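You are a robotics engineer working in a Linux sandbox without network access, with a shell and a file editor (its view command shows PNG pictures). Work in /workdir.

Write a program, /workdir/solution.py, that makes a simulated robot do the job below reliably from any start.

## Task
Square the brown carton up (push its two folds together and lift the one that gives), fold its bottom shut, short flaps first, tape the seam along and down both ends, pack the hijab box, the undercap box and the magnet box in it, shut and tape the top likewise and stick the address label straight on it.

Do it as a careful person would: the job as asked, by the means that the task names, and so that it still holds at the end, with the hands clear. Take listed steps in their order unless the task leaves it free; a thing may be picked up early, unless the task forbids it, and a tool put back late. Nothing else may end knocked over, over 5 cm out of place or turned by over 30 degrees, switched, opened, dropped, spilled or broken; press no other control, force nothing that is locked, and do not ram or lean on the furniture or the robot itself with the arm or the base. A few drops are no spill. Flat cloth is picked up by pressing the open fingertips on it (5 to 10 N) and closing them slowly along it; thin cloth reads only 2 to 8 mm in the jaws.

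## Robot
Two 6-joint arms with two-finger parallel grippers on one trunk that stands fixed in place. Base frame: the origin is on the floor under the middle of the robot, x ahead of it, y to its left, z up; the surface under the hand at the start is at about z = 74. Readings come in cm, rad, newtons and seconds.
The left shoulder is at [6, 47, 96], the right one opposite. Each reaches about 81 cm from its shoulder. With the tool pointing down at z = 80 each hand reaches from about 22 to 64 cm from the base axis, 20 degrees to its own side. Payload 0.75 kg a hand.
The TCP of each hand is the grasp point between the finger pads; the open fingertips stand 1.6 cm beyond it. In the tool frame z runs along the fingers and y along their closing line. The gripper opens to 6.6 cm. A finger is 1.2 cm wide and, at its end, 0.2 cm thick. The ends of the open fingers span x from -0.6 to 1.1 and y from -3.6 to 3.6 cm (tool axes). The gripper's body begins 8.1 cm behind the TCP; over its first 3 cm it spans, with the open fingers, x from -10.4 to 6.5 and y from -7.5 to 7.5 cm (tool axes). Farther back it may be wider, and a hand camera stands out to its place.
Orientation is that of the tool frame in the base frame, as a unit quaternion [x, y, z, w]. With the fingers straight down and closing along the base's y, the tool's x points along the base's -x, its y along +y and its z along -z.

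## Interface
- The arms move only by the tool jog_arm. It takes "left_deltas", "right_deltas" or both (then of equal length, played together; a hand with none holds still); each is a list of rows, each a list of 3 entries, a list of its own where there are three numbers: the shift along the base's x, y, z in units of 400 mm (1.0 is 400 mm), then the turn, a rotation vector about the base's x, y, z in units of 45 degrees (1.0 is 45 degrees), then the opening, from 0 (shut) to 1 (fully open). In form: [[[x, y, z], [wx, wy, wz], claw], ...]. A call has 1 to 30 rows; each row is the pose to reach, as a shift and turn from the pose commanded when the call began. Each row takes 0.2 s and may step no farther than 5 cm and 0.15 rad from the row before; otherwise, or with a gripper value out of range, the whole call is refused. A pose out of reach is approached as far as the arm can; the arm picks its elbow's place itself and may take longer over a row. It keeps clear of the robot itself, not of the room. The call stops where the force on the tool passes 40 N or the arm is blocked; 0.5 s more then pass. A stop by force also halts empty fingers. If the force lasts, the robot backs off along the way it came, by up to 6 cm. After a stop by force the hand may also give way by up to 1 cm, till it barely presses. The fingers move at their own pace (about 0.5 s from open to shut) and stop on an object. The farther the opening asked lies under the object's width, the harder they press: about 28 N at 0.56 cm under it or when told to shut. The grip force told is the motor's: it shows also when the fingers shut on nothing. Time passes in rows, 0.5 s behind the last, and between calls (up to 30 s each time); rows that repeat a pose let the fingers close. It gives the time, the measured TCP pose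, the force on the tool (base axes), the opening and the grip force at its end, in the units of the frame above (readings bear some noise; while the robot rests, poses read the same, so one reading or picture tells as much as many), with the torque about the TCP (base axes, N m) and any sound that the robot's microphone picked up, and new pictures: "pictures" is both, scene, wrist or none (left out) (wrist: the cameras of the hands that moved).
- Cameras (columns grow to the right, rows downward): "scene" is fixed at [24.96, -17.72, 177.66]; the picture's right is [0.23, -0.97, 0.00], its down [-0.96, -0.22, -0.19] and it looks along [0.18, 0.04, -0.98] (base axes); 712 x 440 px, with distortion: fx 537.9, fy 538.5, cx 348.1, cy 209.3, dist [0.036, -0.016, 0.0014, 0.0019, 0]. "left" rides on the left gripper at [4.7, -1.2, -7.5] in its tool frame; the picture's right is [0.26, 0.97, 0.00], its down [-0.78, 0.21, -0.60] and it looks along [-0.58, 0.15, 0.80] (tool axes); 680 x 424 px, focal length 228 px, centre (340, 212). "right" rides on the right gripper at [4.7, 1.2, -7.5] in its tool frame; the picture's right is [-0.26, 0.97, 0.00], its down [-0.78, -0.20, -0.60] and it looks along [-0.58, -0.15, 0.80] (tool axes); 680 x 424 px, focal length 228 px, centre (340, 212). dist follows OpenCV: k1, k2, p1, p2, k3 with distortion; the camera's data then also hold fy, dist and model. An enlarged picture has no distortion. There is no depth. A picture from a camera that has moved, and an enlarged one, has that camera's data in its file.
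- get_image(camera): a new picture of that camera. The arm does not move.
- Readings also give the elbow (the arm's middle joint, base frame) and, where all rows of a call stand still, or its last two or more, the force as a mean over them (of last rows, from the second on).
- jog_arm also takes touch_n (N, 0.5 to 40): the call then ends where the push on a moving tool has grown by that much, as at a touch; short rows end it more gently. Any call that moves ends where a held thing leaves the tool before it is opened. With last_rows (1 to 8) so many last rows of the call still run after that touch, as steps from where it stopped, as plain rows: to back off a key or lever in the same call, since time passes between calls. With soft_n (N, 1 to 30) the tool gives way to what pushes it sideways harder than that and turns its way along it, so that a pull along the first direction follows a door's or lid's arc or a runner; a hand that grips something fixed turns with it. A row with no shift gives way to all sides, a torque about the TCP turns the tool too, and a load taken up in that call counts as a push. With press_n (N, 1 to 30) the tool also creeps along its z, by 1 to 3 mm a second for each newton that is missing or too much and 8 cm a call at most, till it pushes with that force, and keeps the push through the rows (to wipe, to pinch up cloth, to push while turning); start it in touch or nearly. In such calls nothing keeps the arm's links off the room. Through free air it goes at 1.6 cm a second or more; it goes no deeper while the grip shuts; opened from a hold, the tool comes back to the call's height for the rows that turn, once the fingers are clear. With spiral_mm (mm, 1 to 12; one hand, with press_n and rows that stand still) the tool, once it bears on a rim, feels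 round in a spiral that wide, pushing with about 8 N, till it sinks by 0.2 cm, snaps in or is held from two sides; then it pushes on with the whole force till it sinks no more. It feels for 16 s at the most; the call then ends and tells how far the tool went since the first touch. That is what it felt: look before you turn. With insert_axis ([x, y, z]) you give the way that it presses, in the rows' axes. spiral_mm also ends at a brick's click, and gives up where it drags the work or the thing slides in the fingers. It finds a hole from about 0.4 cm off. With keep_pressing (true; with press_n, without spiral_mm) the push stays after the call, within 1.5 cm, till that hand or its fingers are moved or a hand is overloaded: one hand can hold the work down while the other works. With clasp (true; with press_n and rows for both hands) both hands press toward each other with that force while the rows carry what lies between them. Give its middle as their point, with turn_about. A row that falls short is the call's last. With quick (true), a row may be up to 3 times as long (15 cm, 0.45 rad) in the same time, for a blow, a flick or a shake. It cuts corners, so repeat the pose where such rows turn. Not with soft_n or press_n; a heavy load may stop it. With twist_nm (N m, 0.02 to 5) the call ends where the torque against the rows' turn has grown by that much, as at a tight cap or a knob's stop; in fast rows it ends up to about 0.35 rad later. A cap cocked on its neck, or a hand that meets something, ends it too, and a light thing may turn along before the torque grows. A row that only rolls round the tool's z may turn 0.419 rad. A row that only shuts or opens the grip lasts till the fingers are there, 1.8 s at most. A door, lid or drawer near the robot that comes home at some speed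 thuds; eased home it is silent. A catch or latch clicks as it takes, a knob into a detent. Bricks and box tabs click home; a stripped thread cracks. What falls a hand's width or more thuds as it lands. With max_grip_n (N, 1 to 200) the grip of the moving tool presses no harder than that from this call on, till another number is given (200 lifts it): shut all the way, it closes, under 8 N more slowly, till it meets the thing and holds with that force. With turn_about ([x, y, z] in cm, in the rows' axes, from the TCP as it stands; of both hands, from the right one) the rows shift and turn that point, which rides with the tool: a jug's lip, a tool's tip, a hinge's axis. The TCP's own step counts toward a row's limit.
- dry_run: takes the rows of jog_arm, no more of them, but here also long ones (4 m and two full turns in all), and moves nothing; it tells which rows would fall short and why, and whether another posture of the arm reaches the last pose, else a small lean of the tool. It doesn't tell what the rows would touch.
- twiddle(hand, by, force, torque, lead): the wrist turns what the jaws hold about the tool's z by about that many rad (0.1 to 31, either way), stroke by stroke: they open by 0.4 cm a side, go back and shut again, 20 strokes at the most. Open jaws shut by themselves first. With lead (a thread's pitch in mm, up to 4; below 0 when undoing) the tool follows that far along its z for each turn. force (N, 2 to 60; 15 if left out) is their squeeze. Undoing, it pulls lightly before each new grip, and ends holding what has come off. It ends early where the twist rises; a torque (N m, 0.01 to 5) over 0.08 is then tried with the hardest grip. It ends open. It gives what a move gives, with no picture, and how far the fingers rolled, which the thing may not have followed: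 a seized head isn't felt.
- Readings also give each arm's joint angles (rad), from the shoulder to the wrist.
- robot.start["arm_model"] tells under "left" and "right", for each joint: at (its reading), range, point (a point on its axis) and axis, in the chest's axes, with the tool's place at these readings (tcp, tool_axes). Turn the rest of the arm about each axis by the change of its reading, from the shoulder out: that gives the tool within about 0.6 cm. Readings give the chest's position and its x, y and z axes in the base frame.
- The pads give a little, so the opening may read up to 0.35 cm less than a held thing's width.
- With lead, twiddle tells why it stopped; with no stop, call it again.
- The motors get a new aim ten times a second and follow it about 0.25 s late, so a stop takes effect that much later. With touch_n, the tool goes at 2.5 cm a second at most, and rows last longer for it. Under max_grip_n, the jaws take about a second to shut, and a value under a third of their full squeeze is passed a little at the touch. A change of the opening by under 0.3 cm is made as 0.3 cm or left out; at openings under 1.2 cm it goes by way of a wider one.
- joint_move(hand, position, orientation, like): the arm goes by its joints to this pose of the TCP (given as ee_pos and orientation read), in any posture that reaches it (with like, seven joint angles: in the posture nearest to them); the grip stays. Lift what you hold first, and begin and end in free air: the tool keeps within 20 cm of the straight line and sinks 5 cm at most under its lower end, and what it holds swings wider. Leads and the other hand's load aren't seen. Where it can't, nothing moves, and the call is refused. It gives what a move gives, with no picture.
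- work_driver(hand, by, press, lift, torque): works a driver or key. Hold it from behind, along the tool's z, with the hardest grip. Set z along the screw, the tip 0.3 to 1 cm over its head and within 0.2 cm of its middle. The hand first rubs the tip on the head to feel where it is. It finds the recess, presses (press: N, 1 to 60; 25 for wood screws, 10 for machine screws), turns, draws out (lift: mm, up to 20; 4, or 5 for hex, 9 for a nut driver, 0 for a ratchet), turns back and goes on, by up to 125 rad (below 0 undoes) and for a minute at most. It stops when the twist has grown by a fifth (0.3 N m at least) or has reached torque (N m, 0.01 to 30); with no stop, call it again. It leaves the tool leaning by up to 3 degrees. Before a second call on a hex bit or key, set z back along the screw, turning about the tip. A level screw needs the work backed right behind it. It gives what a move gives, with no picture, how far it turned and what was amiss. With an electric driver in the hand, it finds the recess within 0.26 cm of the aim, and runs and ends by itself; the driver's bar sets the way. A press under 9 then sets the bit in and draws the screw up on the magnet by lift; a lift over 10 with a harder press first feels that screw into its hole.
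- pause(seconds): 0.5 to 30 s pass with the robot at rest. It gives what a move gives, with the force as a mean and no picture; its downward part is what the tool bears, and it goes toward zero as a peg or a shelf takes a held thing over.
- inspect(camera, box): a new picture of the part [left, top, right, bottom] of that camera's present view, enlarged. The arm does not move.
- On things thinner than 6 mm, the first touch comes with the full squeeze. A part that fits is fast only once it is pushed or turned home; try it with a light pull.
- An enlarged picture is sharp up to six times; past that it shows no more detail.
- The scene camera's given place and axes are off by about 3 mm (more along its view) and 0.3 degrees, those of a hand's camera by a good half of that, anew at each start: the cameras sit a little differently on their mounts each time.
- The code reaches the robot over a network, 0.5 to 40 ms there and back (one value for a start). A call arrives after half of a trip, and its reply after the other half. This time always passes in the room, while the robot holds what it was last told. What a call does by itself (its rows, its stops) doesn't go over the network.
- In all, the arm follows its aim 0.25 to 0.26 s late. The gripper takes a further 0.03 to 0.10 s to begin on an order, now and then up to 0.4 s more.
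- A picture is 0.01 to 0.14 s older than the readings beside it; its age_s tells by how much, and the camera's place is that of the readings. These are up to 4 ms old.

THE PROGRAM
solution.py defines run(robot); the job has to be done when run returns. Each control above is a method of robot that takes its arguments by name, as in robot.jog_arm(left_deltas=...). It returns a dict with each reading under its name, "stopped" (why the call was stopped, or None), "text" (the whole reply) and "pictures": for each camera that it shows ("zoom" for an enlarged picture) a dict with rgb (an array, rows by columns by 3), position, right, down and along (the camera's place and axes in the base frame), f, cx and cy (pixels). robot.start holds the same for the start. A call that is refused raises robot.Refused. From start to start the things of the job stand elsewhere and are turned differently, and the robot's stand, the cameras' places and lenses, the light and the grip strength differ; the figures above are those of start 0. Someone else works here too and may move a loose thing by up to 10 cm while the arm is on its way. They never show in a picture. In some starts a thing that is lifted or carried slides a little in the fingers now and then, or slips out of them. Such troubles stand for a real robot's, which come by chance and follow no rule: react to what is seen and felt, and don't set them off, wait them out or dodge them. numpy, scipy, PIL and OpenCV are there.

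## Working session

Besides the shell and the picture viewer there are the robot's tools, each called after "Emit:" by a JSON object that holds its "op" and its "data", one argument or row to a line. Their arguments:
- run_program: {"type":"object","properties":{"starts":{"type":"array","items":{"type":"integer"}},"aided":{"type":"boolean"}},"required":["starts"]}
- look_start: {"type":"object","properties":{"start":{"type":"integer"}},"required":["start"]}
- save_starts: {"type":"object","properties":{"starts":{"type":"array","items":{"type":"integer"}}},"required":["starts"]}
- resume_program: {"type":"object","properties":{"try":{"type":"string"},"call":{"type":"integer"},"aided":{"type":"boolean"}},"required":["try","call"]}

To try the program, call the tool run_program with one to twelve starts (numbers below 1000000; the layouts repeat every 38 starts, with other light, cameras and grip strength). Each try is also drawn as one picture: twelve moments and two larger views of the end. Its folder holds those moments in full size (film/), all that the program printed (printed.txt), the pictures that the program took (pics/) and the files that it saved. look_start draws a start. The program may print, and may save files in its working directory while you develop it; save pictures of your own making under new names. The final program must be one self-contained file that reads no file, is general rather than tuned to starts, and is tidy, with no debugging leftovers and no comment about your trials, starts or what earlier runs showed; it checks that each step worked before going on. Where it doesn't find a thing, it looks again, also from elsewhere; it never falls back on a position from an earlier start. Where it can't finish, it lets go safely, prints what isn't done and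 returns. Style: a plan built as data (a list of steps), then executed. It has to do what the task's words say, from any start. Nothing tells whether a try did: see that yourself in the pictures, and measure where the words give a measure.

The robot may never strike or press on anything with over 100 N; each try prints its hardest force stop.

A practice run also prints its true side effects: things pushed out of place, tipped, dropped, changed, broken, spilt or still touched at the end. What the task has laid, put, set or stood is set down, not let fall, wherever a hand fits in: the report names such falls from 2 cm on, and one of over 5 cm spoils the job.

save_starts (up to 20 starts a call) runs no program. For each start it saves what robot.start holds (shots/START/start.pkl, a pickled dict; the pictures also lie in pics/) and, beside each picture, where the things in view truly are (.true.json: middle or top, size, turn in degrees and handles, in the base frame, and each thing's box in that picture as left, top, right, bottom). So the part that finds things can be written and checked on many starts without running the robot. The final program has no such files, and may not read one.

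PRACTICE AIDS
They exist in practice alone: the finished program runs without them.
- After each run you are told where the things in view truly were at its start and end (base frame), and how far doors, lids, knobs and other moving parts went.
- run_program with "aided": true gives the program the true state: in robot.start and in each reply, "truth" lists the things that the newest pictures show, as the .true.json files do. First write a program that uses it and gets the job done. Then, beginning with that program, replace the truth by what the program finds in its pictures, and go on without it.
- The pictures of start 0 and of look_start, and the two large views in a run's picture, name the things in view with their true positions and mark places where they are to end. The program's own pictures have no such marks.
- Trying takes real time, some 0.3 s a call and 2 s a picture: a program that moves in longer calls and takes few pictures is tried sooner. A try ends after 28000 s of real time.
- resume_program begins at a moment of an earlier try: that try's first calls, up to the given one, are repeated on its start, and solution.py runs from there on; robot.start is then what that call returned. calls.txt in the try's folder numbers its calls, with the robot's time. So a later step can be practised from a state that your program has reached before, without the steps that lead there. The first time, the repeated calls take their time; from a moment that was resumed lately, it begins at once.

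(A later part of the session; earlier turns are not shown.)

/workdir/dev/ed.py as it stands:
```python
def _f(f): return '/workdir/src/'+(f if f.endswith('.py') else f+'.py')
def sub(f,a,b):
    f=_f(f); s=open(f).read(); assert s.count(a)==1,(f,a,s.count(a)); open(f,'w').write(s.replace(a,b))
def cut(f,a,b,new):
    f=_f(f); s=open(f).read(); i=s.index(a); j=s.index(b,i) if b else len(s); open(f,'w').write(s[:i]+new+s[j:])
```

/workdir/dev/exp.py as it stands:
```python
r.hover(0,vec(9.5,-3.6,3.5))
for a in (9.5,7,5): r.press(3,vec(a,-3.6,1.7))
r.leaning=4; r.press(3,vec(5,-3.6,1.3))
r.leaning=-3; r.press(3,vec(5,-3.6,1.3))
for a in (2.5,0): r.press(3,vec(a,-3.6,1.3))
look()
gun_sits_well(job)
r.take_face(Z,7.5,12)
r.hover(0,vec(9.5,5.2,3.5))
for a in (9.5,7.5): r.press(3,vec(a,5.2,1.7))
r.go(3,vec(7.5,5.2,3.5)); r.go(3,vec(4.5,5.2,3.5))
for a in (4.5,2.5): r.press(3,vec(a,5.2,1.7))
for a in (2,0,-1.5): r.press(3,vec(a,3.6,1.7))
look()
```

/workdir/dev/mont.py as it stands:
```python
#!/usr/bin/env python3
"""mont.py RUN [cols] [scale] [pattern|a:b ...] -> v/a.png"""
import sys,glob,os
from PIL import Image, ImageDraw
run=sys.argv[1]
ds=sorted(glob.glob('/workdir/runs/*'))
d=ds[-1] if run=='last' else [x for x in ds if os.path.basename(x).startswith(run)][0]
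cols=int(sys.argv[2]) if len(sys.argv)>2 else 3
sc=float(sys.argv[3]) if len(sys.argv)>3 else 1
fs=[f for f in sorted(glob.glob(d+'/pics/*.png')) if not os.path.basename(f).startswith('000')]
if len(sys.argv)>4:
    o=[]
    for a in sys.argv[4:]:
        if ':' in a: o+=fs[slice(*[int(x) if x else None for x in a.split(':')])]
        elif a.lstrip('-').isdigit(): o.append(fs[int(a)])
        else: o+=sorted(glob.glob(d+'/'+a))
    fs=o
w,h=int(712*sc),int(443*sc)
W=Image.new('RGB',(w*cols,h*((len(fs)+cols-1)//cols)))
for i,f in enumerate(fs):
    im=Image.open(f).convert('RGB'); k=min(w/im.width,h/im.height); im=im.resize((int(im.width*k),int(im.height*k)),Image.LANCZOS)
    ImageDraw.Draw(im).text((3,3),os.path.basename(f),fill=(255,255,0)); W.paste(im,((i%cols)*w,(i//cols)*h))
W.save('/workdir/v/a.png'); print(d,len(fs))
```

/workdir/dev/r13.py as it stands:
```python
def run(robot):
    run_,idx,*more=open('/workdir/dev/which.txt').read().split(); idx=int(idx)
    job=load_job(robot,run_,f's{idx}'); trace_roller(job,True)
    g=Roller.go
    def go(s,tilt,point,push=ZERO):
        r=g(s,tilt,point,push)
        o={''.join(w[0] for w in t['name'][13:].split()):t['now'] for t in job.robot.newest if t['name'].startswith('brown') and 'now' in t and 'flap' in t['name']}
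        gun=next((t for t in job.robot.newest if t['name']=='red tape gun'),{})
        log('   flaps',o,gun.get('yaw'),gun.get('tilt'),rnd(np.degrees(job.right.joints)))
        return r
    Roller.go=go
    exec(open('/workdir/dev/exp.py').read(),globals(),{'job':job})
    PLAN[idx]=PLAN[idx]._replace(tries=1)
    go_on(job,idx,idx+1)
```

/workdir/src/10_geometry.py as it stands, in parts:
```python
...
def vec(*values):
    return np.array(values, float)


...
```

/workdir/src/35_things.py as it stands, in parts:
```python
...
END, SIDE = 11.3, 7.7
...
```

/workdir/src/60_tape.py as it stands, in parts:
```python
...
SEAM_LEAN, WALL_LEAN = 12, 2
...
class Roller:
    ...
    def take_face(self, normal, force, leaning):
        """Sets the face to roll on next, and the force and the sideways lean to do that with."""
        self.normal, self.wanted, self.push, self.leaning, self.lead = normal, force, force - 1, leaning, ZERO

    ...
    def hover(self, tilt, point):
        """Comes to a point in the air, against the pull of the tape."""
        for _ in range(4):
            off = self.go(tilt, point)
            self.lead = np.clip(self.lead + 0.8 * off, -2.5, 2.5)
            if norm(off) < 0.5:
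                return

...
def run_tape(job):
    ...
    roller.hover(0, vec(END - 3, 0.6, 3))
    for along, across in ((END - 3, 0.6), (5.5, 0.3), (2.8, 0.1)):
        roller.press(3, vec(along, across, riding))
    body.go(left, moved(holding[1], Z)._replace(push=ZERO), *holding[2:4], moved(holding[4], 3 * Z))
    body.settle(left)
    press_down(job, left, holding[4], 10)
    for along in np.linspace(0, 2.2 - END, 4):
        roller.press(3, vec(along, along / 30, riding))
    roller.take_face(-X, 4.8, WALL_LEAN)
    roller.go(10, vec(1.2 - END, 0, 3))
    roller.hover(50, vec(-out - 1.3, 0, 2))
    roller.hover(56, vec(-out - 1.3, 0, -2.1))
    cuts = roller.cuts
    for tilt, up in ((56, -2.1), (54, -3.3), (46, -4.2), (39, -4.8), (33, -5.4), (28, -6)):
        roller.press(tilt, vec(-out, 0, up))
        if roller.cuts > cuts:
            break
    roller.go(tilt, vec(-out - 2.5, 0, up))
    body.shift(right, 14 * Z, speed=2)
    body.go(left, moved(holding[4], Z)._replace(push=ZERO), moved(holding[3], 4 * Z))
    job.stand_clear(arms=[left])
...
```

```bash
cd /workdir; echo pass > dev/exp.py; ls runs | tail -20; for s in 1 7 29 3; do echo $s; grep -E '^>> (6|16) ' runs/174_start$s/log.txt; done; cat dev/common.py 2>/dev/null | head -120; ls dev
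```

```text
166_start25
167_start37
168_start37
169_start37
170_start16
171_start16
172_start16
173_start16
174_start1
174_start26
174_start27
174_start28
174_start29
174_start3
174_start7
174_start8
175_start3
176_start3
177_start29
178_start29
1
>> 6 tape the bottom call 256 t=488 14:21:08
7
>> 6 tape the bottom call 291 t=527 14:21:54
>> 16 tape the top call 733 t=1304 14:31:08
29
>> 6 tape the bottom call 296 t=587 14:23:15
>> 16 tape the top call 583 t=1127 14:29:43
3
>> 6 tape the bottom call 252 t=478 14:20:47
>> 16 tape the top call 692 t=1273 14:30:58
__pycache__
boxpics.pkl
confirms.pkl
crop.py
ed.py
exp.py
fr.py
fr2.py
full.py
gunpics.pkl
guns.json
harness.py
kin.py
layouts.py
lib0.py
lib1.py
load.py
mont.py
r1.py
r10.py
r11.py
r12.py
r13.py
r14.py
r2.py
r3.py
r4.py
r5.py
r6.py
r7.py
r8.py
r9.py
st.py
st2.py
t1.py
t10.py
t11.py
t12.py
t13.py
t14.py
t15.py
t16.py
t17.py
t18.py
t19.py
t2.py
t20.py
t21.py
t22.py
t23.py
t24.py
t25.py
t26.py
t27.py
t28.py
t29.py
t3.py
t30.py
t31.py
t32.py
t4.py
t40.py
t41.py
t42.py
t43.py
t44.py
t45.py
t5.py
t50.py
t51.py
t52.py
t53.py
t54.py
t55.py
t56.py
t57.py
t58.py
t6.py
t60.py
t61.py
t62.py
t63.py
t64.py
t65.py
t66.py
t67.py
t68.py
t69.py
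t7.py
t70.py
t71.py
t72.py
t73.py
t74.py
t75.py
t76.py
t77.py
t78.py
t79.py
t8.py
t80.py
t81.py
t82.py
t83.py
t84.py
t85.py
t86.py
t87.py
t88.py
t90.py
t91.py
t92.py
t93.py
t94.py
t95.py
tapes.pkl
tz.py
views.py
vis0.py
which.txt
wz.py
wz2.py
x_flap.py
x_gun.py
x_open.py
x_pack.py
x_tape.py
x_work.py
```

```bash
cd /workdir; cat dev/harness.py; cat build.py; python build.py dev dev/r13.py; echo 174_start7 16 > dev/which.txt
```

```text
import pickle,time,json,sys,traceback,os,glob
np.set_printoptions(precision=2, suppress=True, linewidth=160)
LOGF=None
def log(*a):
    global LOGF
    LOGF=LOGF or open('log.txt','w'); print(*a,file=LOGF,flush=True)
class Proxy:
    def __init__(s,robot,calls=0): s._r=robot; s.start=robot.start; s.Refused=robot.Refused; s.calls=calls; s.truth={}; s.time=robot.start.get('time',0); s._note(robot.start)
    def _note(s,r):
        if r.get('truth'):
            s.newest=r['truth']
            for t in r['truth']: s.truth[t['name']]=dict(t,call=s.calls)
        s.time=r.get('time',s.time)
    def __getattr__(s,name):
        f=getattr(s._r,name)
        def call(**k):
            s.calls+=1; r=f(**k); s._note(r)
            x=' | '.join(l for l in r['text'].split('\n') if l and not l.startswith(('time','left_','right_','chest','left joints allow','right joints allow','stop')))
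            if k.get('max_grip_n') and 'right_deltas' in k: log('   grip',r['right_gripper_force'],r['right_opening'])
            if name in('jog_arm','joint_move','pause') and (r.get('stopped') or x): log(f'   !! call {s.calls}',r.get('stopped') or '',x[:200])
            return r
        return call
def pack_state(o):
    return o
def save_job(job,tag):
    r=job.robot; job.robot=job.body.robot=None; wm=job.body.__dict__.pop('move',None)
    mod=sys.modules.get(Job.__module__)
    try:
        import io
        class P(pickle.Pickler):
            def persistent_id(s,o):
                if isinstance(o,type) and globals().get(o.__name__) is o and o.__module__==Job.__module__: return o.__name__
                if callable(o) and getattr(o,'__name__',None) and globals().get(o.__name__) is o and getattr(o,'__module__',None)==Job.__module__: return o.__name__
        with open(f'state_{tag}.pkl','wb') as f: P(f).dump((r.calls,job))
    finally:
        job.robot=job.body.robot=r
        if wm: job.body.move=wm
    log(f'== saved {tag} call {r.calls} t={r.time:.0f}')
def load_job(robot,run,tag):
    class U(pickle.Unpickler):
        def persistent_load(s,n): return globals()[n]
    d=sorted(glob.glob(f'/workdir/runs/{run}*'))[0]
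    calls,job=U(open(f'{d}/state_{tag}.pkl','rb')).load()
    job.robot=job.body.robot=Proxy(robot,calls); return job
def tr(job,name):
    return job.robot.truth.get(name)

def truth_carton(job):
    o={t['name'][13:] or 'front wall':t for t in job.robot.newest if t['name'].startswith('brown') and 'centre' in t}
    ang={''.join(w[0] for w in k.split()):round(t['now']) for k,t in o.items() if 'now' in t}
    P=None; f=o.get('front wall')
    if f and f['centre'][2]<75: P=Place(*f['centre'][:2],f['yaw'])
    elif f and job.carton:
        yaw=job.carton.yaw+wrap(f['yaw']-job.carton.yaw,180); c=vec(*f['centre']); n=heading(yaw+90)
        P=Place(*(c+n*7.55*np.sign((job.carton.at()-c)@n))[:2],yaw)
    return P,ang,f and (f['centre'][2],f['tilt'])
def spy(name,show):
    f=globals()[name]
    def g(*a,**k):
        t=time.time(); r=f(*a,**k); log('  ',name,show(r,*a),f'{time.time()-t:.1f}s'); return r
    g.__name__=name; globals()[name]=g
JOB=[None]
def rnd(x): return None if x is None else np.round(np.array(x,float),1).tolist()
def keep(kind,view,**k):
    job=JOB[0]; os.makedirs('views',exist_ok=True)
    pickle.dump(dict(kind=kind,rgb=view.rgb,eye=view.eye,axes=view.axes,focal=view.focal,centre=view.centre,lens=view.lens,balance=view.balance,truth=job.robot.newest,**k),open(f'views/{job.robot.calls:04d}_{kind}.pkl','wb'))
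def spies(job):
    JOB[0]=job
    def tc(): P,a,z=truth_carton(job); return f'TRUE {rnd(P)} {a} {z}'
    def flat(r,view,*a): return f'{rnd(r)} TRUE {rnd(truth_carton(job)[0])}'
    def lying(r,view,guess,reach,angles): keep('lying',view,guess=tuple(guess),reach=reach,angles=list(angles),true=rnd(truth_carton(job)[0])); return f'{r and (rnd(r[0]),r[1])} {tc()}'
    def standing(r,view,rim,guess,flaps,reach): keep('standing',view,rim=rim,guess=tuple(guess),flaps=tuple(flaps),reach=reach,true=rnd(truth_carton(job)[0])); return f'{r and (rnd(r[0]),tuple(r[1]))} {tc()}'
    spy('fit_flat_carton',flat); spy('fit_lying_carton',lying); spy('fit_standing_carton',standing)
def steps(job,*fs):
    for f in fs:
        name=getattr(f,'__name__',None) or f.func.__name__
        log('>>',name,f'call {job.robot.calls} t={job.robot.time:.0f}')
        try: f(job)
        except Exception as e:
            log(traceback.format_exc()[-700:]); print('FAILED',name,repr(e)); save_job(job,'fail'); return False
        save_job(job,f'{job.robot.calls}')
    return True
def watch(job,fn):
    m=job.body.move
    def move(*a,**k):
        r=m(*a,**k); fn(); return r
    job.body.move=move
def wrist_zoom(job,arm,point,px=60):
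    v=job.wrist_view(arm); c=v.project(point); b=np.r_[c-(px*1.6,px),c+(px*1.6,px)]; b=np.clip(b,0,np.r_[v.size,v.size])
    job.robot.inspect(camera=arm.hand,box=b.round().astype(int).tolist())
class Done(Exception): pass

def walls(job):
    return {''.join(w[0] for w in (t['name'][13:] or 'f w').split()):(rnd(t['centre']),round(t.get('yaw',0)),round(t.get('tilt',0)),round(t.get('now',0))) for t in job.robot.newest if t['name'].startswith('brown') and 'centre' in t and ('wall' in t['name'] or t['name']=='brown carton')}
def chop(job,fn,n=3):
    m=job.body.move
    def move(w,**k):
        r=True
        for i in range(0,len(w),n):
            r=m(w[i:i+n],**k); fn()
            if not r: break
        return r
    job.body.move=move
def nosweep(job):
    s=job.body._sweep
    def sweep_(*a):
        m=job.body.__dict__.pop('move',None); s(*a)
        if m: job.body.move=m
    job.body._sweep=sweep_
def roller_true(job,place,top):
    t=next((t for t in job.robot.newest if t['name']=='red tape gun'),None)
    if not t or not t.get('handles'): return None
    c=vec(*t['centre']); d=unit(c-vec(*t['handles'][0])); n=place.n; w=unit(-n+d*(d@n)); a=turn(w,-10.9)@d; l=np.cross(w,a)
    return rnd(place.local(c+14.2*a-5*l)-top*Z),round(math.degrees(math.asin(a@place.u))),round(math.degrees(math.asin(a@n)))
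def trace_roller(job,pics=True):
    g=Roller.go
    def go(s,tilt,point,push=ZERO):
        r=g(s,tilt,point,push); t=''
        if pics:
            job.robot.get_image(camera='scene'); P,ang,_=truth_carton(job); P=P or s.place
            t=f"TRUE {roller_true(job,P,s.top)}"
        log('   go',job.robot.calls,rnd(point),tilt,round(norm(push),1),'at',rnd(s.at()),'lead',rnd(s.lead),'pt',rnd(s.arm.point-(GUN_ROLLER-GUN_HOLD.p)@GUN_HOLD.R),'F',rnd(s.force()),'pry',round(s.twist),t,job.body.heard)
        return r
    Roller.go=go
    si=Roller.sight
    def sight(s): p=s.at(); si(s); log('   sight was',rnd(p),'now',rnd(s.at()),'TRUE',roller_true(s.job,truth_carton(s.job)[0] or s.place,s.top))
    Roller.sight=sight
def eye_at(job,arm,eye,target,px=None):
    best=max((best_posture(arm.hand,[p])[1],i,p) for i,top in enumerate((Z,X,-X,Y,-Y,-Z+0.01*X)) for p in [camera_pose(arm.hand,eye,target,top)._replace(grip=1)] if job.room.clearance(outer_points(p))>1.5 and outer_points(p)[:,2].min()>TABLE+1.5)
    log('eye',best[:2]); job.body.reach(arm,best[2]); job.body.go(arm,Pose())
    if px: wrist_zoom(job,arm,target,px)
    else: job.wrist_view(arm)
def show_tape(job):
    top=job.rim+.2; P=job.carton
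    job.stand_clear(); job.zoom(P.at(0,0,top),10)
    for arm,s in((job.left,-1),(job.right,1)):
        if not len(arm.extent): eye_at(job,arm,P.at(s*24,0,top+8),P.at(s*11.3,0,top-2),90)
    job.stand_clear()

def truth_box(job,box):
    t=next((t for t in job.robot.newest if t['name']==box.name),None)
    return t and (rnd(t['centre']),t['yaw'],t.get('tilt'))
def instrument():
    global attempt, carry_out
    att,co=attempt,carry_out
    def attempt(job,action):
        def logged(job):
            try: action(job)
            except Exception as e:
                log(f'XX call {job.robot.calls}',repr(e),' < '.join(f'{f.name}:{f.lineno}' for f in traceback.extract_tb(e.__traceback__)[:0:-1][:5])); raise
        return att(job,logged)
    def carry_out(job,step):
        i=[k for k,s in enumerate(PLAN) if s is step][0]; save_job(job,f's{i}'); log('>>',i,step.what,f'call {job.robot.calls} t={job.robot.time:.0f}',time.strftime('%H:%M:%S'))
        if i>=STOP[0]: raise Done
        return co(job,step)
    spy('look_closely',lambda r,job,box,place,d:f'{box.name} {rnd(r)} exp {rnd(place)} TRUE {truth_box(job,box)}')
    spy('nudge_box',lambda r,job,arm,pose,n:f'{arm.hand} tip {rnd(n.tip)} shift {rnd(n.shift)} press {n.press} end {rnd(n.end)} z {rnd(pose.R[:,2]*10)}')
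    spy('find_boxes',lambda r,job:' '.join(f'{b.name[0]} {rnd(p)} T {(truth_box(job,b) or (0,0))[:2]}' for b,p in job.boxes.items()))
    spy('choose_parking',lambda r,job,boxes:f'{rnd(job.standing)} {rnd(job.flipping)} '+' '.join(f'{m[0].name[0]} {rnd(m[1])} {rnd(m[3])}' for m in r))
    def gun_true(r,job,*a):
        t=next((t for t in job.robot.newest if t['name']=='red tape gun'),None)
        if not t or not t.get('handles'): return f'{r} no truth'
        p=job.right.pose; pl=GUN_HOLD; c,h=(pl.R@((vec(*q)-p.p)@p.R)+pl.p for q in (t['centre'],t['handles'][0])); d=c-h
        return f'{r} TRUE droop {round(math.degrees(math.atan2(d[2],d[0])))} centre {rnd(c)} handle {rnd(h)}'
    spy('gun_sits_well',gun_true)
STOP=[99]
def go_on(job,first=0,stop=99):
    STOP[0]=stop; spies(job); instrument(); undone=PLAN[first:]
    try:
        while undone and carry_out(job,undone[0]): undone.pop(0)
    except Done: return
    attempt(job,Job.stand_clear); print('UNDONE',undone[0].what) if undone else print('ALL DONE'); log('END',[s.what for s in undone][:1],job.robot.time,time.strftime('%H:%M:%S'))
def gun_in_hand(job,pic=False):
    job.robot.get_image(camera='scene'); t=next((t for t in job.robot.newest if t['name']=='red tape gun'),None)
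    if pic or not t: job.robot.get_image(camera='right'); t=t or next((t for t in job.robot.newest if t['name']=='red tape gun'),None)
    p=job.right.pose
    if not t or not t.get('handles'): log('   gun not seen',job.right.opening); return
    c=(vec(*t['centre'])-p.p)@p.R; h=(vec(*t['handles'][0])-p.p)@p.R; d=c-h
    log('   gun',job.robot.calls,'centre',rnd(c),'handle',rnd(h),'droop',round(math.degrees(math.atan2(d[2],abs(d[0])))),'open',job.right.opening,'tilt',t['tilt'])
#!/usr/bin/env python3
"""build.py final | dev FILE"""
import sys,glob
src='\n\n'.join(open(f).read().rstrip('\n')+'\n' for f in sorted(glob.glob('/workdir/src/[0-9]*.py')))
if sys.argv[1]=='dev':
    src+='\n\n'+open('/workdir/dev/harness.py').read()+'\n\n'+open(sys.argv[2]).read()
open('/workdir/solution.py','w').write(src); compile(src,'solution.py','exec'); print(len(src.split('\n')),'lines')
3133 lines
```

Emit:
{"op": "resume_program", "data": {
  "try": "174_start7",
  "call": 733,
  "aided": true
}}

```text
start 7: the program ran to its end; ended at 1444 s after 108 calls; force stops 0; side effects: none; picture: runs/179_start7/film.png
truly, at the start (base frame, cm): brown carton middle [36.4, -12.8, 74.2], turned -75.0 degrees; hijab box middle [46.8, 6.5, 75.9], turned 2.0 degrees; brown carton inside top [32.1, -13.9, 81.8], turned -75.0 degrees; undercap box middle [31.0, 15.3, 75.7], turned -136.0 degrees; magnet box middle [43.4, 21.4, 75.3], turned -15.0 degrees; address label middle [58.7, 20.7, 81.5], turned -55.0 degrees; brown carton back wall middle [40.2, -27.3, 75.1], turned to 178.0 degrees (shut 90.0, open 0.0); brown carton left wall middle [35.5, -9.4, 74.8], turned to 2.0 degrees (shut 90.0, open 0.0); brown carton front bottom flap middle [27.8, -15.0, 74.2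], turned to 0.0 degrees (shut 90.0, open 0.0); brown carton front top flap middle [45.0, -10.5, 74.2], turned to 0.0 degrees (shut 90.0, open 0.0); brown carton back bottom flap middle [31.6, -29.5, 75.1], turned to 0.0 degrees (shut 90.0, open 0.0); brown carton left bottom flap middle [27.3, -11.5, 74.8], turned to 0.0 degrees (shut 90.0, open 0.0); brown carton back top flap middle [48.8, -25.0, 75.1], turned to 0.0 degrees (shut 90.0, open 0.0); brown carton left top flap middle [43.7, -7.2, 74.8], turned to 0.0 degrees (shut 90.0, open 0.0); rung bracket middle [32.5, 35.5, 76.1], turned -94.0 degrees; rung bracket middle [38.3, 35.5, 76.1], turned -90.0 degrees
truly, at the end (base frame, cm): brown carton middle [42.6, -10.0, 79.2], turned -46.0 degrees; address label middle [58.7, 20.7, 81.5], turned -55.0 degrees; brown carton left top flap middle [32.1, -10.0, 83.9], turned to 89.9 degrees (shut 90.0, open 0.0); brown carton right top flap middle [42.2, -20.8, 83.7], turned to 93.0 degrees (shut 90.0, open 0.0); brown carton left wall middle [29.4, -7.3, 79.2], turned to 88.6 degrees (shut 90.0, open 0.0); brown carton right wall middle [44.9, -23.5, 79.2], turned to 88.6 degrees (shut 90.0, open 0.0); brown carton left bottom flap middle [32.1, -10.0, 74.5], turned to 89.7 degrees (shut 90.0, open 0.0); brown carton front top flap middle [39.8, -12.6, 84.3], turned to 90.2 degrees (shut 90.0, open 0.0); brown carton back top flap middle [34.5, -18.2, 84.3], turned to 90.2 degrees (shut 90.0, open 0.0); brown carton back wall middle [31.7, -20.8, 79.2], turned to 91.4 degrees (shut 90.0, open 0.0); red tape gun middle [50.0, -50.0, 76.9], turned 12.0 degrees; leaflet middle [82.5, -5.9, 87.3], turned -93.0 degrees; rung bracket middle [32.5, 35.5, 76.1], turned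 -94.0 degrees; rung bracket middle [38.3, 35.5, 76.1], turned -90.0 degrees; rung bracket middle [44.1, 35.5, 76.1], turned -86.0 degrees
truly, parts that move: brown carton back wall turns from 90 (shut) to 0 (open) degrees: 178 at the start, 45 to 178 on the way, 91.4 at the end; brown carton left wall turns from 90 (shut) to 0 (open) degrees: 2 at the start, 2 to 135 on the way, 88.6 at the end; brown carton front bottom flap turns from 90 (shut) to 0 (open) degrees: 0 at the start, -1.5 to 90.4 on the way, 90 at the end; brown carton front top flap turns from 90 (shut) to 0 (open) degrees: 0 at the start, -74.1 to 90.3 on the way, 90.2 at the end; brown carton back bottom flap turns from 90 (shut) to 0 (open) degrees: 0 at the start, -1.4 to 90.4 on the way, 90 at the end; brown carton left bottom flap turns from 90 (shut) to 0 (open) degrees: 0 at the start, 0 to 152.9 on the way, 89.7 at the end; brown carton back top flap turns from 90 (shut) to 0 (open) degrees: 0 at the start, -70.4 to 90.3 on the way, 90.2 at the end; brown carton left top flap turns from 90 (shut) to 0 (open) degrees: 0 at the start, 0 to 152.8 on the way, 89.9 at the end
```

```bash
cd /workdir; ./gt 179 1 60 170; tail -3 runs/179*/log.txt; ls runs/179*/pics | tail -8
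```

```text
770 [15.5 0 1] -32 0 at [15.6 0.3 1] F [0.5 0.9 1.3] TRUE ([15 0.1 0.9] -32 3) {ltf: 90 ftf: 90.3 btf: 90 lbf: 89.7 fbf: 90 bbf: 90 rtf: 93.1} 129 94 [-4.2 23.4 86.2 57.6
773 [14.7 0 -4.5] -32 0 at [14.7 -0 -4.5] F [0.4 0.5 1.6] TRUE ([14.3 0.5 -4.8] -32 3) {ltf: 90 ftf: 90.3 btf: 90 lbf: 89.7 fbf: 90 bbf: 90 rtf: 93.1} 129 94 [-3.3 26.9 9
775 [12.5 0 -4.5] -32 3.5 at [12.8 0.2 -4.5] F [4.2 -0.3 3.2] pry 1 TRUE ([12.7 0.9 -5] -30 4) rip {ltf: 90 ftf: 90.3 btf: 90 lbf: 89.7 fbf: 90 bbf: 90 rtf: 93.1} 128 94 
777 [12.5 0 -3.2] -32 4.3 at [12.5 0.2 -3.3] F [4 0.3 2.8] pry 5 TRUE ([12.7 0.9 -3.9] -27 4) rip {ltf: 90 ftf: 90.3 btf: 90.1 lbf: 89.7 fbf: 90 bbf: 90 rtf: 93.1} 127 94
779 [12.5 0 -1.4] -32 4.8 at [12.6 0.3 -0.9] F [5.8 1.1 2.7] pry 6 TRUE ([12.7 1 -1.4] -26 5) rip {ltf: 90 ftf: 90.3 btf: 90.1 lbf: 89.7 fbf: 90 bbf: 90 rtf: 93.1} 125 95
781 [12.8 0.3 3] -28 0 at [12.7 0.5 3.4] F [0.4 0.7 1.6] pry 4 TRUE ([12.8 1.4 3.2] -23 13) {ltf: 90 ftf: 90.3 btf: 90.1 lbf: 89.7 fbf: 90 bbf: 90 rtf: 93.1} 105 104 [-3.
783 [8.3 0.6 3] 0 0 at [7.5 0.1 2.9] F [-0.2 0.6 -0.1] TRUE ([7.8 0.2 2.3] 1 11) {ltf: 90 ftf: 90.3 btf: 90.1 lbf: 89.7 fbf: 90 bbf: 90 rtf: 93.1} 36 101 [25.1 -13.2 120.
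785 [8.3 0.6 3] 0 0 at [9.6 0.4 2.6] F [0.2 2 -0.8] TRUE ([9.8 0.5 2] 1 11) {ltf: 90 ftf: 90.3 btf: 90.1 lbf: 89.7 fbf: 90 bbf: 90 rtf: 93.1} 36 101 [21.6 -11.3 119.4 41.
787 [8.3 0.6 3] 0 0 at [8.7 0.6 3] F [0.1 0.4 0.6] TRUE ([8.9 0.7 2.4] 1 11) {ltf: 90 ftf: 90.3 btf: 90.1 lbf: 89.7 fbf: 90 bbf: 90 rtf: 93.1} 35 101 [23.5 -11.7 119 37.5
789 [8.3 0.6 1.7] 3 6.5 at [8.8 0.4 1.7] F [0.2 -0.8 6.3] TRUE ([9.1 0.5 1.2] 6 11) rip {ltf: 90 ftf: 90.3 btf: 90.3 lbf: 89.7 fbf: 90 bbf: 90 rtf: 93.1} 15 101 [27.4 -12
791 [5.5 0.3 1.7] 3 7.7 at [6.6 -0.2 1.7] F [1 -1 7.2] TRUE ([7 0 1.2] 8 11) rip {ltf: 90 ftf: 90.3 btf: 90.3 lbf: 89.7 fbf: 90 bbf: 90 rtf: 93.1} 8 100 [33.4 -14.9 124.2
793 [2.8 0.1 1.7] 3 8.3 at [3 -0.5 1.7] F [0.8 -0.9 7.1] TRUE ([3.9 -0.4 1.2] 8 10) {ltf: 90.1 ftf: 90.3 btf: 90.3 lbf: 89.7 fbf: 90 bbf: 90 rtf: 93.1} 6 100 [40.8 -16.2 
799 [0 0 1.7] 3 8.8 at [0.3 -0.7 1.7] F [0.9 -0.9 6.7] TRUE ([1.3 -0.5 1.2] 8 10) rip {ftf: 90.2 ltf: 90 btf: 90.3 fbf: 90 rtf: 93 lbf: 89.7 bbf: 90} 5 100 [47 -16.3 125.
801 [-3 -0.1 1.7] 3 9.4 at [-2.7 -0.4 1.6] F [1 -1 8.2] TRUE ([-1.4 -0.2 1.1] 9 10) rip {ftf: 90.2 ltf: 90 btf: 90.3 fbf: 90 rtf: 93 lbf: 89.7 bbf: 90} 3 101 [54.1 -14.9 
803 [-6.1 -0.2 1.7] 3 8.1 at [-6.2 -0.3 1.7] F [1.1 -1.3 7.3] TRUE ([-4.9 -0.1 1.2] 8 11) rip {ftf: 90.2 ltf: 90 btf: 90.3 fbf: 90 rtf: 93 lbf: 89.7 bbf: 90} 5 101 [60.9 
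805 [-9.1 -0.3 1.7] 3 8 at [-9.2 -0.3 1.7] F [1.2 -0.9 5.6] TRUE ([-7.8 -0 1.2] 8 11) rip {ftf: 90.2 ltf: 90 btf: 90.3 fbf: 90 rtf: 93 lbf: 89.7 bbf: 90} 6 101 [66.6 -11.
807 [-9.1 -0.3 1.7] 3 9.8 at [-9.3 -0.2 1.7] F [1 -0.6 7.4] TRUE ([-8.1 0.1 1.2] 8 11) {ftf: 90.2 ltf: 90 btf: 90.3 fbf: 90 rtf: 93 lbf: 89.7 bbf: 90} 7 101 [66.5 -11.4 1
809 [-10.1 0 3] 10 0 at [-8.4 -0.5 2.7] F [0.2 0.3 2.7] TRUE ([-7.1 -0.2 2.2] 15 1) {ftf: 90.2 ltf: 90 btf: 90.3 fbf: 90 rtf: 93 lbf: 89.7 bbf: 90} -41 91 [68.1 -2.3 104.
811 [-13.8 0 2] 50 0 at [-12.3 0.6 3.2] F [-0.8 1.6 1.4] TRUE ([-10.7 0.6 3.8] 56 3) {ftf: 90.2 ltf: 90 btf: 90.3 fbf: 90 rtf: 93 lbf: 89.7 bbf: 90} -43 93 [94.4 31.4 76.
813 [-13.8 0 2] 50 0 at [-13.4 0 2.4] F [-0.7 1 2.1] TRUE ([-11.9 -0 3] 56 2) {ftf: 90.2 ltf: 89.9 btf: 90.2 fbf: 90 rtf: 93 lbf: 89.7 bbf: 90} -43 93 [95.8 33.3 75.4 -67
815 [-13.8 0 2] 50 0 at [-13.7 0.1 2] F [-0.3 0.8 2.1] TRUE ([-12.2 0.1 2.6] 56 2) {ftf: 90.2 ltf: 89.9 btf: 90.2 fbf: 90 rtf: 93 lbf: 89.7 bbf: 90} -43 93 [95.9 34.3 74.
817 [-13.8 0 -2.1] 56 0 at [-14 -0 -2] F [-0.4 1 1.5] TRUE ([-12.5 -0.1 -1.2] 62 2) {ftf: 90.2 ltf: 89.9 btf: 90.2 fbf: 90 rtf: 93 lbf: 89.7 bbf: 90} -43 92 [97.5 42.8 72
819 [-12.5 0 -2.1] 56 3.8 at [-13.6 0.3 -3.5] F [-6.7 -0.2 3.4] pry -6 TRUE ([-12.4 -0.1 -3] 54 3) snap rip {ftf: 90.2 ltf: 89.9 btf: 90.2 fbf: 90 rtf: 93 lbf: 89.7 bbf: 
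821 [-15 0 -2.1] 56 0 at [-13.7 -0.1 -1.6] F [-0.6 0.8 2.1] pry -6 TRUE ([-12.5 -0.4 -1.2] 55 1) {ftf: 90.2 ltf: 89.9 btf: 90.2 fbf: 90 rtf: 93 lbf: 89.7 bbf: 90} -44 94 
 tape [.##################### .#####################]
 tape [########## ##########]
 tape [########## ##########]
   tape ['##########', '##########']
== saved s17 call 841 t=1444
>> 17 see that the tape gun is back call 841 t=1444 15:12:14
894_zoom.json
894_zoom.png
895_zoom.json
895_zoom.png
898_left.json
898_left.png
899_right.json
899_right.png
```

```bash
cd /workdir; python dev/mont.py 179_start7 3 0.8 pics/895_zoom.png pics/898_left.png pics/899_right.png
```

```text
/workdir/runs/179_start7 3
```

View /workdir/v/a.png

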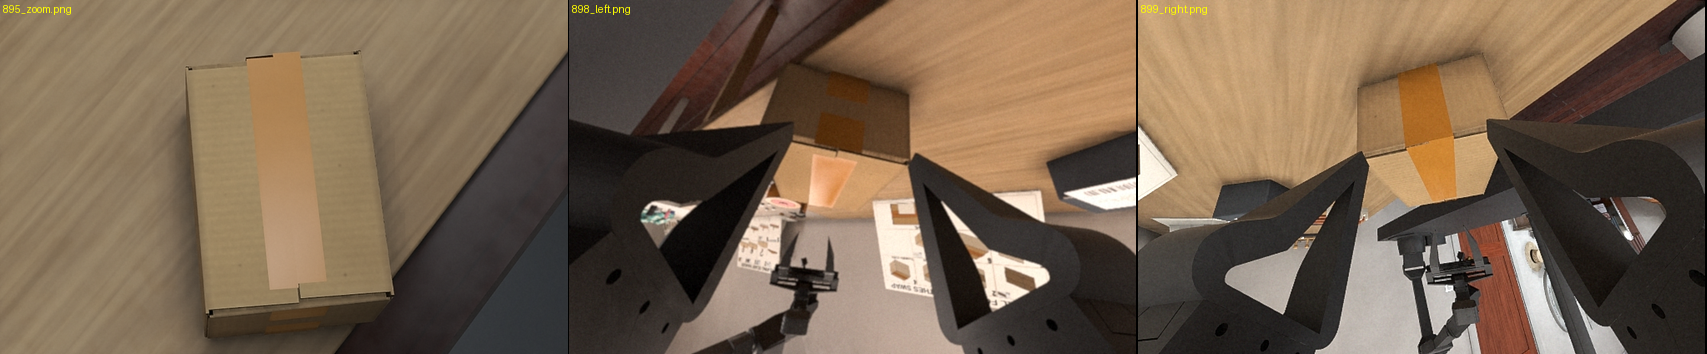

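```bash
cd /workdir/dev; python - <<'E'
from ed import *
sub('60_tape',"""    roller.take_face(-X, 4.8, WALL_LEAN)
    roller.go(10, vec(1.2 - END, 0, 3))
    roller.hover(50, vec(-out - 1.3, 0, 2))
    roller.hover(56, vec(-out - 1.3, 0, -2.1))
""","""    for along in (0.7 - END, -END - 0.8, -END - 2.3):
        roller.go(3, vec(along, -0.3, riding), -roller.push * Z)
    roller.take_face(-X, 4.8, WALL_LEAN)
    roller.go(10, vec(-out - 1.3, 0, 3))
    roller.hover(50, vec(-out - 1.3, 0, 2))
    roller.hover(56, vec(-out - 1.3, 0, -2.1))
""")
E
cd ..; python build.py dev dev/r13.py; echo 174_start7 16 > dev/which.txt
```

```text
3135 lines
```

Emit:
{"op": "resume_program", "data": {
  "try": "174_start7",
  "call": 733,
  "aided": true
}}

```text
start 7: the program ran to its end; ended at 1452 s after 123 calls; force stops 0; side effects: none; picture: runs/180_start7/film.png
truly, at the start (base frame, cm): brown carton middle [36.4, -12.8, 74.2], turned -75.0 degrees; hijab box middle [46.8, 6.5, 75.9], turned 2.0 degrees; brown carton inside top [32.1, -13.9, 81.8], turned -75.0 degrees; undercap box middle [31.0, 15.3, 75.7], turned -136.0 degrees; magnet box middle [43.4, 21.4, 75.3], turned -15.0 degrees; address label middle [58.7, 20.7, 81.5], turned -55.0 degrees; brown carton back wall middle [40.2, -27.3, 75.1], turned to 178.0 degrees (shut 90.0, open 0.0); brown carton left wall middle [35.5, -9.4, 74.8], turned to 2.0 degrees (shut 90.0, open 0.0); brown carton front bottom flap middle [27.8, -15.0, 74.2], turned to 0.0 degrees (shut 90.0, open 0.0); brown carton front top flap middle [45.0, -10.5, 74.2], turned to 0.0 degrees (shut 90.0, open 0.0); brown carton back bottom flap middle [31.6, -29.5, 75.1], turned to 0.0 degrees (shut 90.0,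 open 0.0); brown carton left bottom flap middle [27.3, -11.5, 74.8], turned to 0.0 degrees (shut 90.0, open 0.0); brown carton back top flap middle [48.8, -25.0, 75.1], turned to 0.0 degrees (shut 90.0, open 0.0); brown carton left top flap middle [43.7, -7.2, 74.8], turned to 0.0 degrees (shut 90.0, open 0.0); rung bracket middle [32.5, 35.5, 76.1], turned -94.0 degrees; rung bracket middle [38.3, 35.5, 76.1], turned -90.0 degrees
truly, at the end (base frame, cm): brown carton middle [43.3, -10.3, 79.2], turned -45.0 degrees; address label middle [58.7, 20.7, 81.5], turned -55.0 degrees; brown carton left top flap middle [32.8, -10.5, 83.9], turned to 89.9 degrees (shut 90.0, open 0.0); brown carton right top flap middle [43.0, -21.1, 83.7], turned to 93.0 degrees (shut 90.0, open 0.0); brown carton left wall middle [30.1, -7.8, 79.2], turned to 88.6 degrees (shut 90.0, open 0.0); brown carton right wall middle [45.7, -23.8, 79.2], turned to 88.6 degrees (shut 90.0, open 0.0); brown carton left bottom flap middle [32.8, -10.5, 74.5], turned to 89.7 degrees (shut 90.0, open 0.0); brown carton back top flap middle [35.3, -18.6, 84.3], turned to 90.1 degrees (shut 90.0, open 0.0); brown carton front top flap middle [40.5, -12.9, 84.3], turned to 90.2 degrees (shut 90.0, open 0.0); brown carton back wall middle [32.6, -21.3, 79.2], turned to 91.4 degrees (shut 90.0, open 0.0); red tape gun middle [50.3, -49.8, 76.9], turned 12.0 degrees; leaflet middle [82.5, -5.9, 87.3], turned -93.0 degrees; rung bracket middle [32.5, 35.5, 76.1], turned -94.0 degrees; rung bracket middle [38.3, 35.5, 76.1], turned -90.0 degrees; rung bracket middle [44.1, 35.5, 76.1], turned -86.0 degrees
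truly, parts that move: brown carton back wall turns from 90 (shut) to 0 (open) degrees: 178 at the start, 91.4 to 178 on the way, 91.4 at the end; brown carton left wall turns from 90 (shut) to 0 (open) degrees: 2 at the start, 2 to 88.6 on the way, 88.6 at the end; brown carton front bottom flap turns from 90 (shut) to 0 (open) degrees: 0 at the start, 0 to 0 on the way, 0 at the end; brown carton front top flap turns from 90 (shut) to 0 (open) degrees: 0 at the start, 0 to 90.3 on the way, 90.2 at the end; brown carton back bottom flap turns from 90 (shut) to 0 (open) degrees: 0 at the start, 0 to 90 on the way, 90 at the end; brown carton left bottom flap turns from 90 (shut) to 0 (open) degrees: 0 at the start, 0 to 89.7 on the way, 89.7 at the end; brown carton back top flap turns from 90 (shut) to 0 (open) degrees: 0 at the start, 0 to 90.3 on the way, 90.1 at the end; brown carton left top flap turns from 90 (shut) to 0 (open) degrees: 0 at the start, 0 to 90.1 on the way, 89.9 at the end
```

```bash
cd /workdir; cat > gt <<'E'
#!/bin/bash
./lg $1 260 | grep -E "^   (go|flaps|tape)" | sed 's/ pt \[[^]]*\]//; s/ lead \[[^]]*\]//; s/heard: //g; s/pry 0//; s/{[^}]*}//' | awk '/^   go/{printf "\n%s",substr($0,7)} /^   flaps/{printf " |%s",substr($0,10)} /^   tape/{printf "\n%s",$0}' | sed 's/  */ /g' | cut -c1-${4:-200} | sed -n "${2:-8},${3:-40}p"
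E
cat > endpics <<'E'
#!/bin/bash
# endpics run : montage of last seam zoom and wall views
d=$(ls -d /workdir/runs/$1* | tail -1); cd /workdir
python dev/mont.py $(basename $d) 3 ${2:-0.7} $(cd $d; ls pics/*_zoom.png | sort -V | tail -1; ls pics/*_left.png | sort -V | tail -1; ls pics/*_right.png | sort -V | tail -1)
E
chmod +x endpics; ./gt 180 16 60 170; ./endpics 180
```

```text
808 [-6.1 -0.2 1.7] 3 8.4 at [-6.1 -0.4 1.6] F [1 -1.5 7.8] TRUE ([-4.8 -0.1 1.2] 9 12) rip | 7 102 [60.7 -14.1 124.3 -48.3 24.3 50]
810 [-9.1 -0.3 1.7] 3 7.8 at [-9.3 -0.3 1.6] F [0.8 -1 8.6] TRUE ([-8 -0.1 1.2] 8 12) rip | 9 102 [66.9 -12.1 122.8 -54.4 28.5 59.8]
812 [-10.6 -0.3 1.7] 3 6.4 at [-10.5 -0.2 1.7] F [1.3 -0.3 5.3] TRUE ([-9.2 0.3 1.2] 8 13) | 9 103 [69.1 -11 121.7 -55.9 29.9 61.7]
814 [-12.1 -0.3 1.7] 3 6.4 at [-13.5 -0.7 0.8] F [-0.5 -0.8 7.8] TRUE ([-12.1 -0.5 0.3] 7 11) rip | 13 102 [72.7 -8.8 120.6 -56.6 31.8 66.9]
816 [-13.6 -0.3 1.7] 3 6.4 at [-14.1 -1.4 -0.2] F [0.2 -0.4 4.7] TRUE ([-12.8 -1 -0.7] 8 10) | 6 100 [75 -7 120 -57.3 34.3 68.3]
818 [-13.8 0 3] 10 0 at [-12.2 -0.4 2.7] F [0.1 0.1 3.3] TRUE ([-10.9 -0.1 2.2] 15 3) | -36 92 [73.8 0.3 102.2 -41.7 47.9 44.3]
820 [-13.8 0 2] 50 0 at [-12.5 0.5 3.3] F [-0.4 0.8 1.8] TRUE ([-11 0.4 3.8] 56 3) | -42 93 [94.7 30.9 77.9 -68.6 82.2 45.4]
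822 [-13.8 0 2] 50 0 at [-13.6 0.2 2.3] F [-0.6 0.6 2.3] TRUE ([-12 0.1 2.8] 56 3) | -42 93 [96 32.9 76.7 -68.6 83.1 46.6]
824 [-13.8 0 -2.1] 56 0 at [-13.9 -0.1 -2.1] F [-0.9 0.9 1.7] TRUE ([-12.5 -0.1 -1.5] 62 3) | -42 93 [97.8 41.8 74.9 -71.5 85 50]
826 [-12.5 0 -2.1] 56 3.8 at [-13.5 0.2 -3.5] F [-6.5 0.2 2.8] pry -6 TRUE ([-12.4 0 -3.2] 54 4) rip | -40 96 [96.8 38.4 81.5 -73.3 82.7 53.9]
828 [-12.5 0 -2.1] 56 3.4 at [-13.1 0.2 -1.9] F [-7.4 1 2.1] pry -7 TRUE ([-12.4 -0.3 -1.3] 53 4) rip | -39 98 [96.8 35.1 82.9 -73.3 82.7 53.7]
830 [-12.5 0 -3.3] 54 3.4 at [-12.4 -0 -2.3] F [-7.3 -0.6 4.3] pry -7 TRUE ([-12.4 -0.6 -1.8] 52 4) | -39 97 [96.8 34.4 84.3 -72.9 81.6 53.7]
832 [-12.5 0 -4.2] 46 3.4 at [-12.6 0 -3.9] F [-7.3 -0.9 5.3] pry -7 TRUE ([-12.4 -0.2 -3.4] 43 5) rip | -38 97 [94.1 27.9 91.6 -70.6 73.8 58.6]
834 [-12.5 0 -4.8] 39 3.4 at [-12 0 -4.4] F [-7.5 -2 8.2] pry -7 TRUE ([-12.7 0.3 -3.9] 38 5) snap | -36 97 [91.5 22.3 97.7 -69.7 67.3 60.9]
836 [-15 0 -4.8] 39 0 at [-12.8 -0.4 -5.2] F [-0.2 0.7 2.2] pry -6 TRUE ([-13.8 -0.3 -4.8] 38 2) | -40 95 [91.8 25.7 92.9 -66.4 69.4 59.4]
 tape [###################### ######################]
 tape [########## ##########]
 tape [########## ##########]
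/workdir/runs/180_start7 3
```

View /workdir/v/a.png

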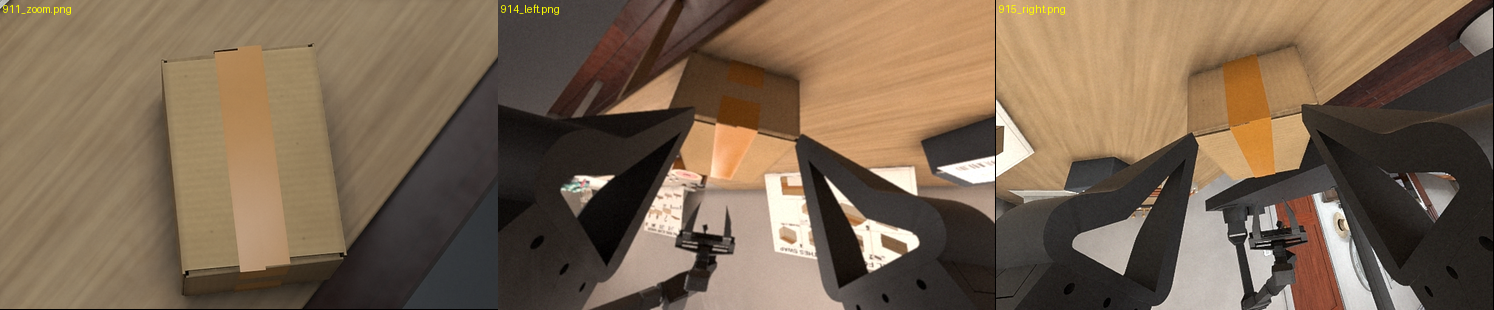

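```bash
cd /workdir; for r in runs/174_start* runs/16[0-9]_*; do grep -E '^   go [0-9]+ \[-12.5, 0.0, -2.1\] 56 [1-9]' $r/log.txt | awk '{n=$2; if(n>p+3) print; p=n}' | sed -E 's/ lead \[[^]]*\]//; s/, / /g; s/\[-12.5 0.0 -2.1\] 56//' | sed "s/^   go/$(basename $r)/" | cut -c1-130; done | head -40
```

```text
174_start1 321  3.8 at [-12.7 0.3 -3.2] pt [-0.0 2.0 0.4] F [-4.8 0.3 2.9] pry -6  heard: rip
174_start1 389  3.8 at [-12.2 0.3 -2.7] pt [0.5 1.0 0.1] F [-5.1 0.0 2.8] pry -3  heard: rip
174_start1 459  3.8 at [-12.3 0.3 -3.0] pt [0.3 1.7 0.0] F [-4.5 0.2 2.6] pry -4  heard: rip
174_start1 532  3.8 at [-12.4 0.4 -2.8] pt [0.1 1.9 -0.1] F [-5.0 0.1 3.0] pry -4  heard: rip
174_start27 361  3.8 at [-11.7 0.5 -2.3] pt [-0.2 0.1 -0.8] F [-4.5 0.5 2.6] pry -2  heard: snap rip
174_start27 655  3.8 at [-11.5 0.3 -2.3] pt [-1.3 -0.1 -0.1] F [-3.6 0.9 1.5] pry -2  heard: rip
174_start28 349  3.8 at [-12.5 0.5 -3.1] pt [0.7 1.5 -0.3] F [-4.3 0.2 2.5] pry -5  heard: rip
174_start28 737  3.8 at [-12.7 0.2 -3.0] pt [0.3 1.6 -0.6] F [-4.5 0.0 2.4] pry -5  
174_start28 814  3.8 at [-12.7 0.1 -3.1] pt [0.0 1.7 -0.9] F [-5.0 -0.2 2.7] pry -5  heard: snap
174_start28 902  3.8 at [-12.6 -0.0 -3.0] pt [0.3 1.4 -0.5] F [-4.5 -0.4 2.5] pry -4  heard: rip
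174_start29 361  3.8 at [-12.9 0.5 -2.9] pt [0.8 1.2 -0.3] F [-6.7 -0.0 3.6] pry -3  heard: rip
174_start29 648  3.8 at [-12.8 0.1 -2.6] pt [1.0 0.8 -0.5] F [-6.5 -0.4 3.3] pry -2  heard: rip
174_start3 317  3.8 at [-12.9 0.5 -3.5] pt [0.7 2.3 -0.9] F [-5.1 0.2 3.2] pry -7  
174_start3 408  3.8 at [-12.3 0.6 -3.1] pt [-1.8 1.8 1.5] F [-5.6 0.6 3.0] pry -5  heard: rip
174_start3 754  3.8 at [-12.5 0.3 -3.0] pt [-1.1 1.4 0.9] F [-5.1 -0.0 2.8] pry -5  heard: rip
174_start7 357  3.8 at [-8.2 0.4 -0.7] pt [0.9 0.8 -0.6] F [0.0 0.6 2.4] pry -1  
174_start7 426  3.8 at [-12.8 0.9 -4.1] pt [0.8 3.1 -0.8] F [-3.4 1.2 2.2] pry -9  
174_start7 516  3.8 at [-13.3 0.5 -3.6] pt [0.6 2.7 -1.1] F [-5.9 0.5 3.1] pry -7  heard: rip
174_start7 795  3.8 at [-13.5 0.2 -3.8] pt [0.4 2.5 -1.0] F [-5.9 -0.3 2.9] pry -7  heard: rip
174_start7 869  3.8 at [-13.6 0.4 -3.9] pt [0.3 2.8 -1.1] F [-5.8 0.2 2.8] pry -7  heard: rip
174_start7 940  3.8 at [-13.3 0.6 -4.4] pt [0.3 3.9 -1.2] F [-3.4 1.3 1.8] pry -11  
174_start7 1015  3.8 at [-13.4 0.3 -3.6] pt [0.4 2.7 -1.0] F [-5.6 0.4 2.6] pry -7  
174_start8 452  3.8 at [-12.6 0.5 -2.5] pt [0.8 0.8 -0.3] F [-6.4 0.2 3.1] pry -3  heard: rip
174_start8 752  3.8 at [-12.9 0.3 -2.5] pt [0.7 0.5 -0.4] F [-6.3 0.1 2.7] pry -3  
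174_start8 826  3.8 at [-12.6 0.2 -2.3] pt [0.7 0.5 -0.3] F [-6.2 -0.2 2.8] pry -1  heard: rip
163_start16 327  3.8 at [-12.6 0.3 -2.5] pt [0.3 1.5 -0.3] F [-6.0 -0.1 3.4] pry -3  heard: rip
163_start16 401  3.8 at [-12.1 0.5 -2.5] pt [-0.1 1.7 0.4] F [-5.5 0.1 3.2] pry -3  heard: rip
163_start16 490  3.8 at [-12.1 0.4 -2.6] pt [0.7 1.8 0.1] F [-5.6 0.4 3.0] pry -3  heard: rip
163_start16 573  3.8 at [-12.4 0.4 -2.5] pt [0.3 1.7 -0.3] F [-5.8 -0.1 3.2] pry -3  heard: snap rip
163_start21 328  3.8 at [-12.5 0.4 -2.7] pt [0.2 0.8 -0.5] F [-6.1 0.0 3.9] pry -4  heard: rip
163_start21 602  3.8 at [-12.3 0.2 -2.7] pt [-0.8 1.2 0.6] F [-5.5 -0.0 3.3] pry -4  heard: rip
163_start22 295  3.8 at [-11.9 0.2 -2.3] pt [0.5 0.5 -0.5] F [-5.7 -0.1 3.1] pry -2  heard: rip
163_start22 556  3.8 at [-13.1 -0.0 -2.7] pt [0.5 0.6 -0.7] F [-7.1 -0.3 3.2] pry -2  heard: rip
163_start23 378  3.8 at [-12.7 0.5 -3.4] pt [0.4 2.9 -0.5] F [-6.0 0.8 3.5] pry -6  heard: rip
163_start23 684  3.8 at [-12.7 0.3 -3.1] pt [-2.3 2.0 1.0] F [-5.8 -0.1 3.3] pry -5  heard: rip
```

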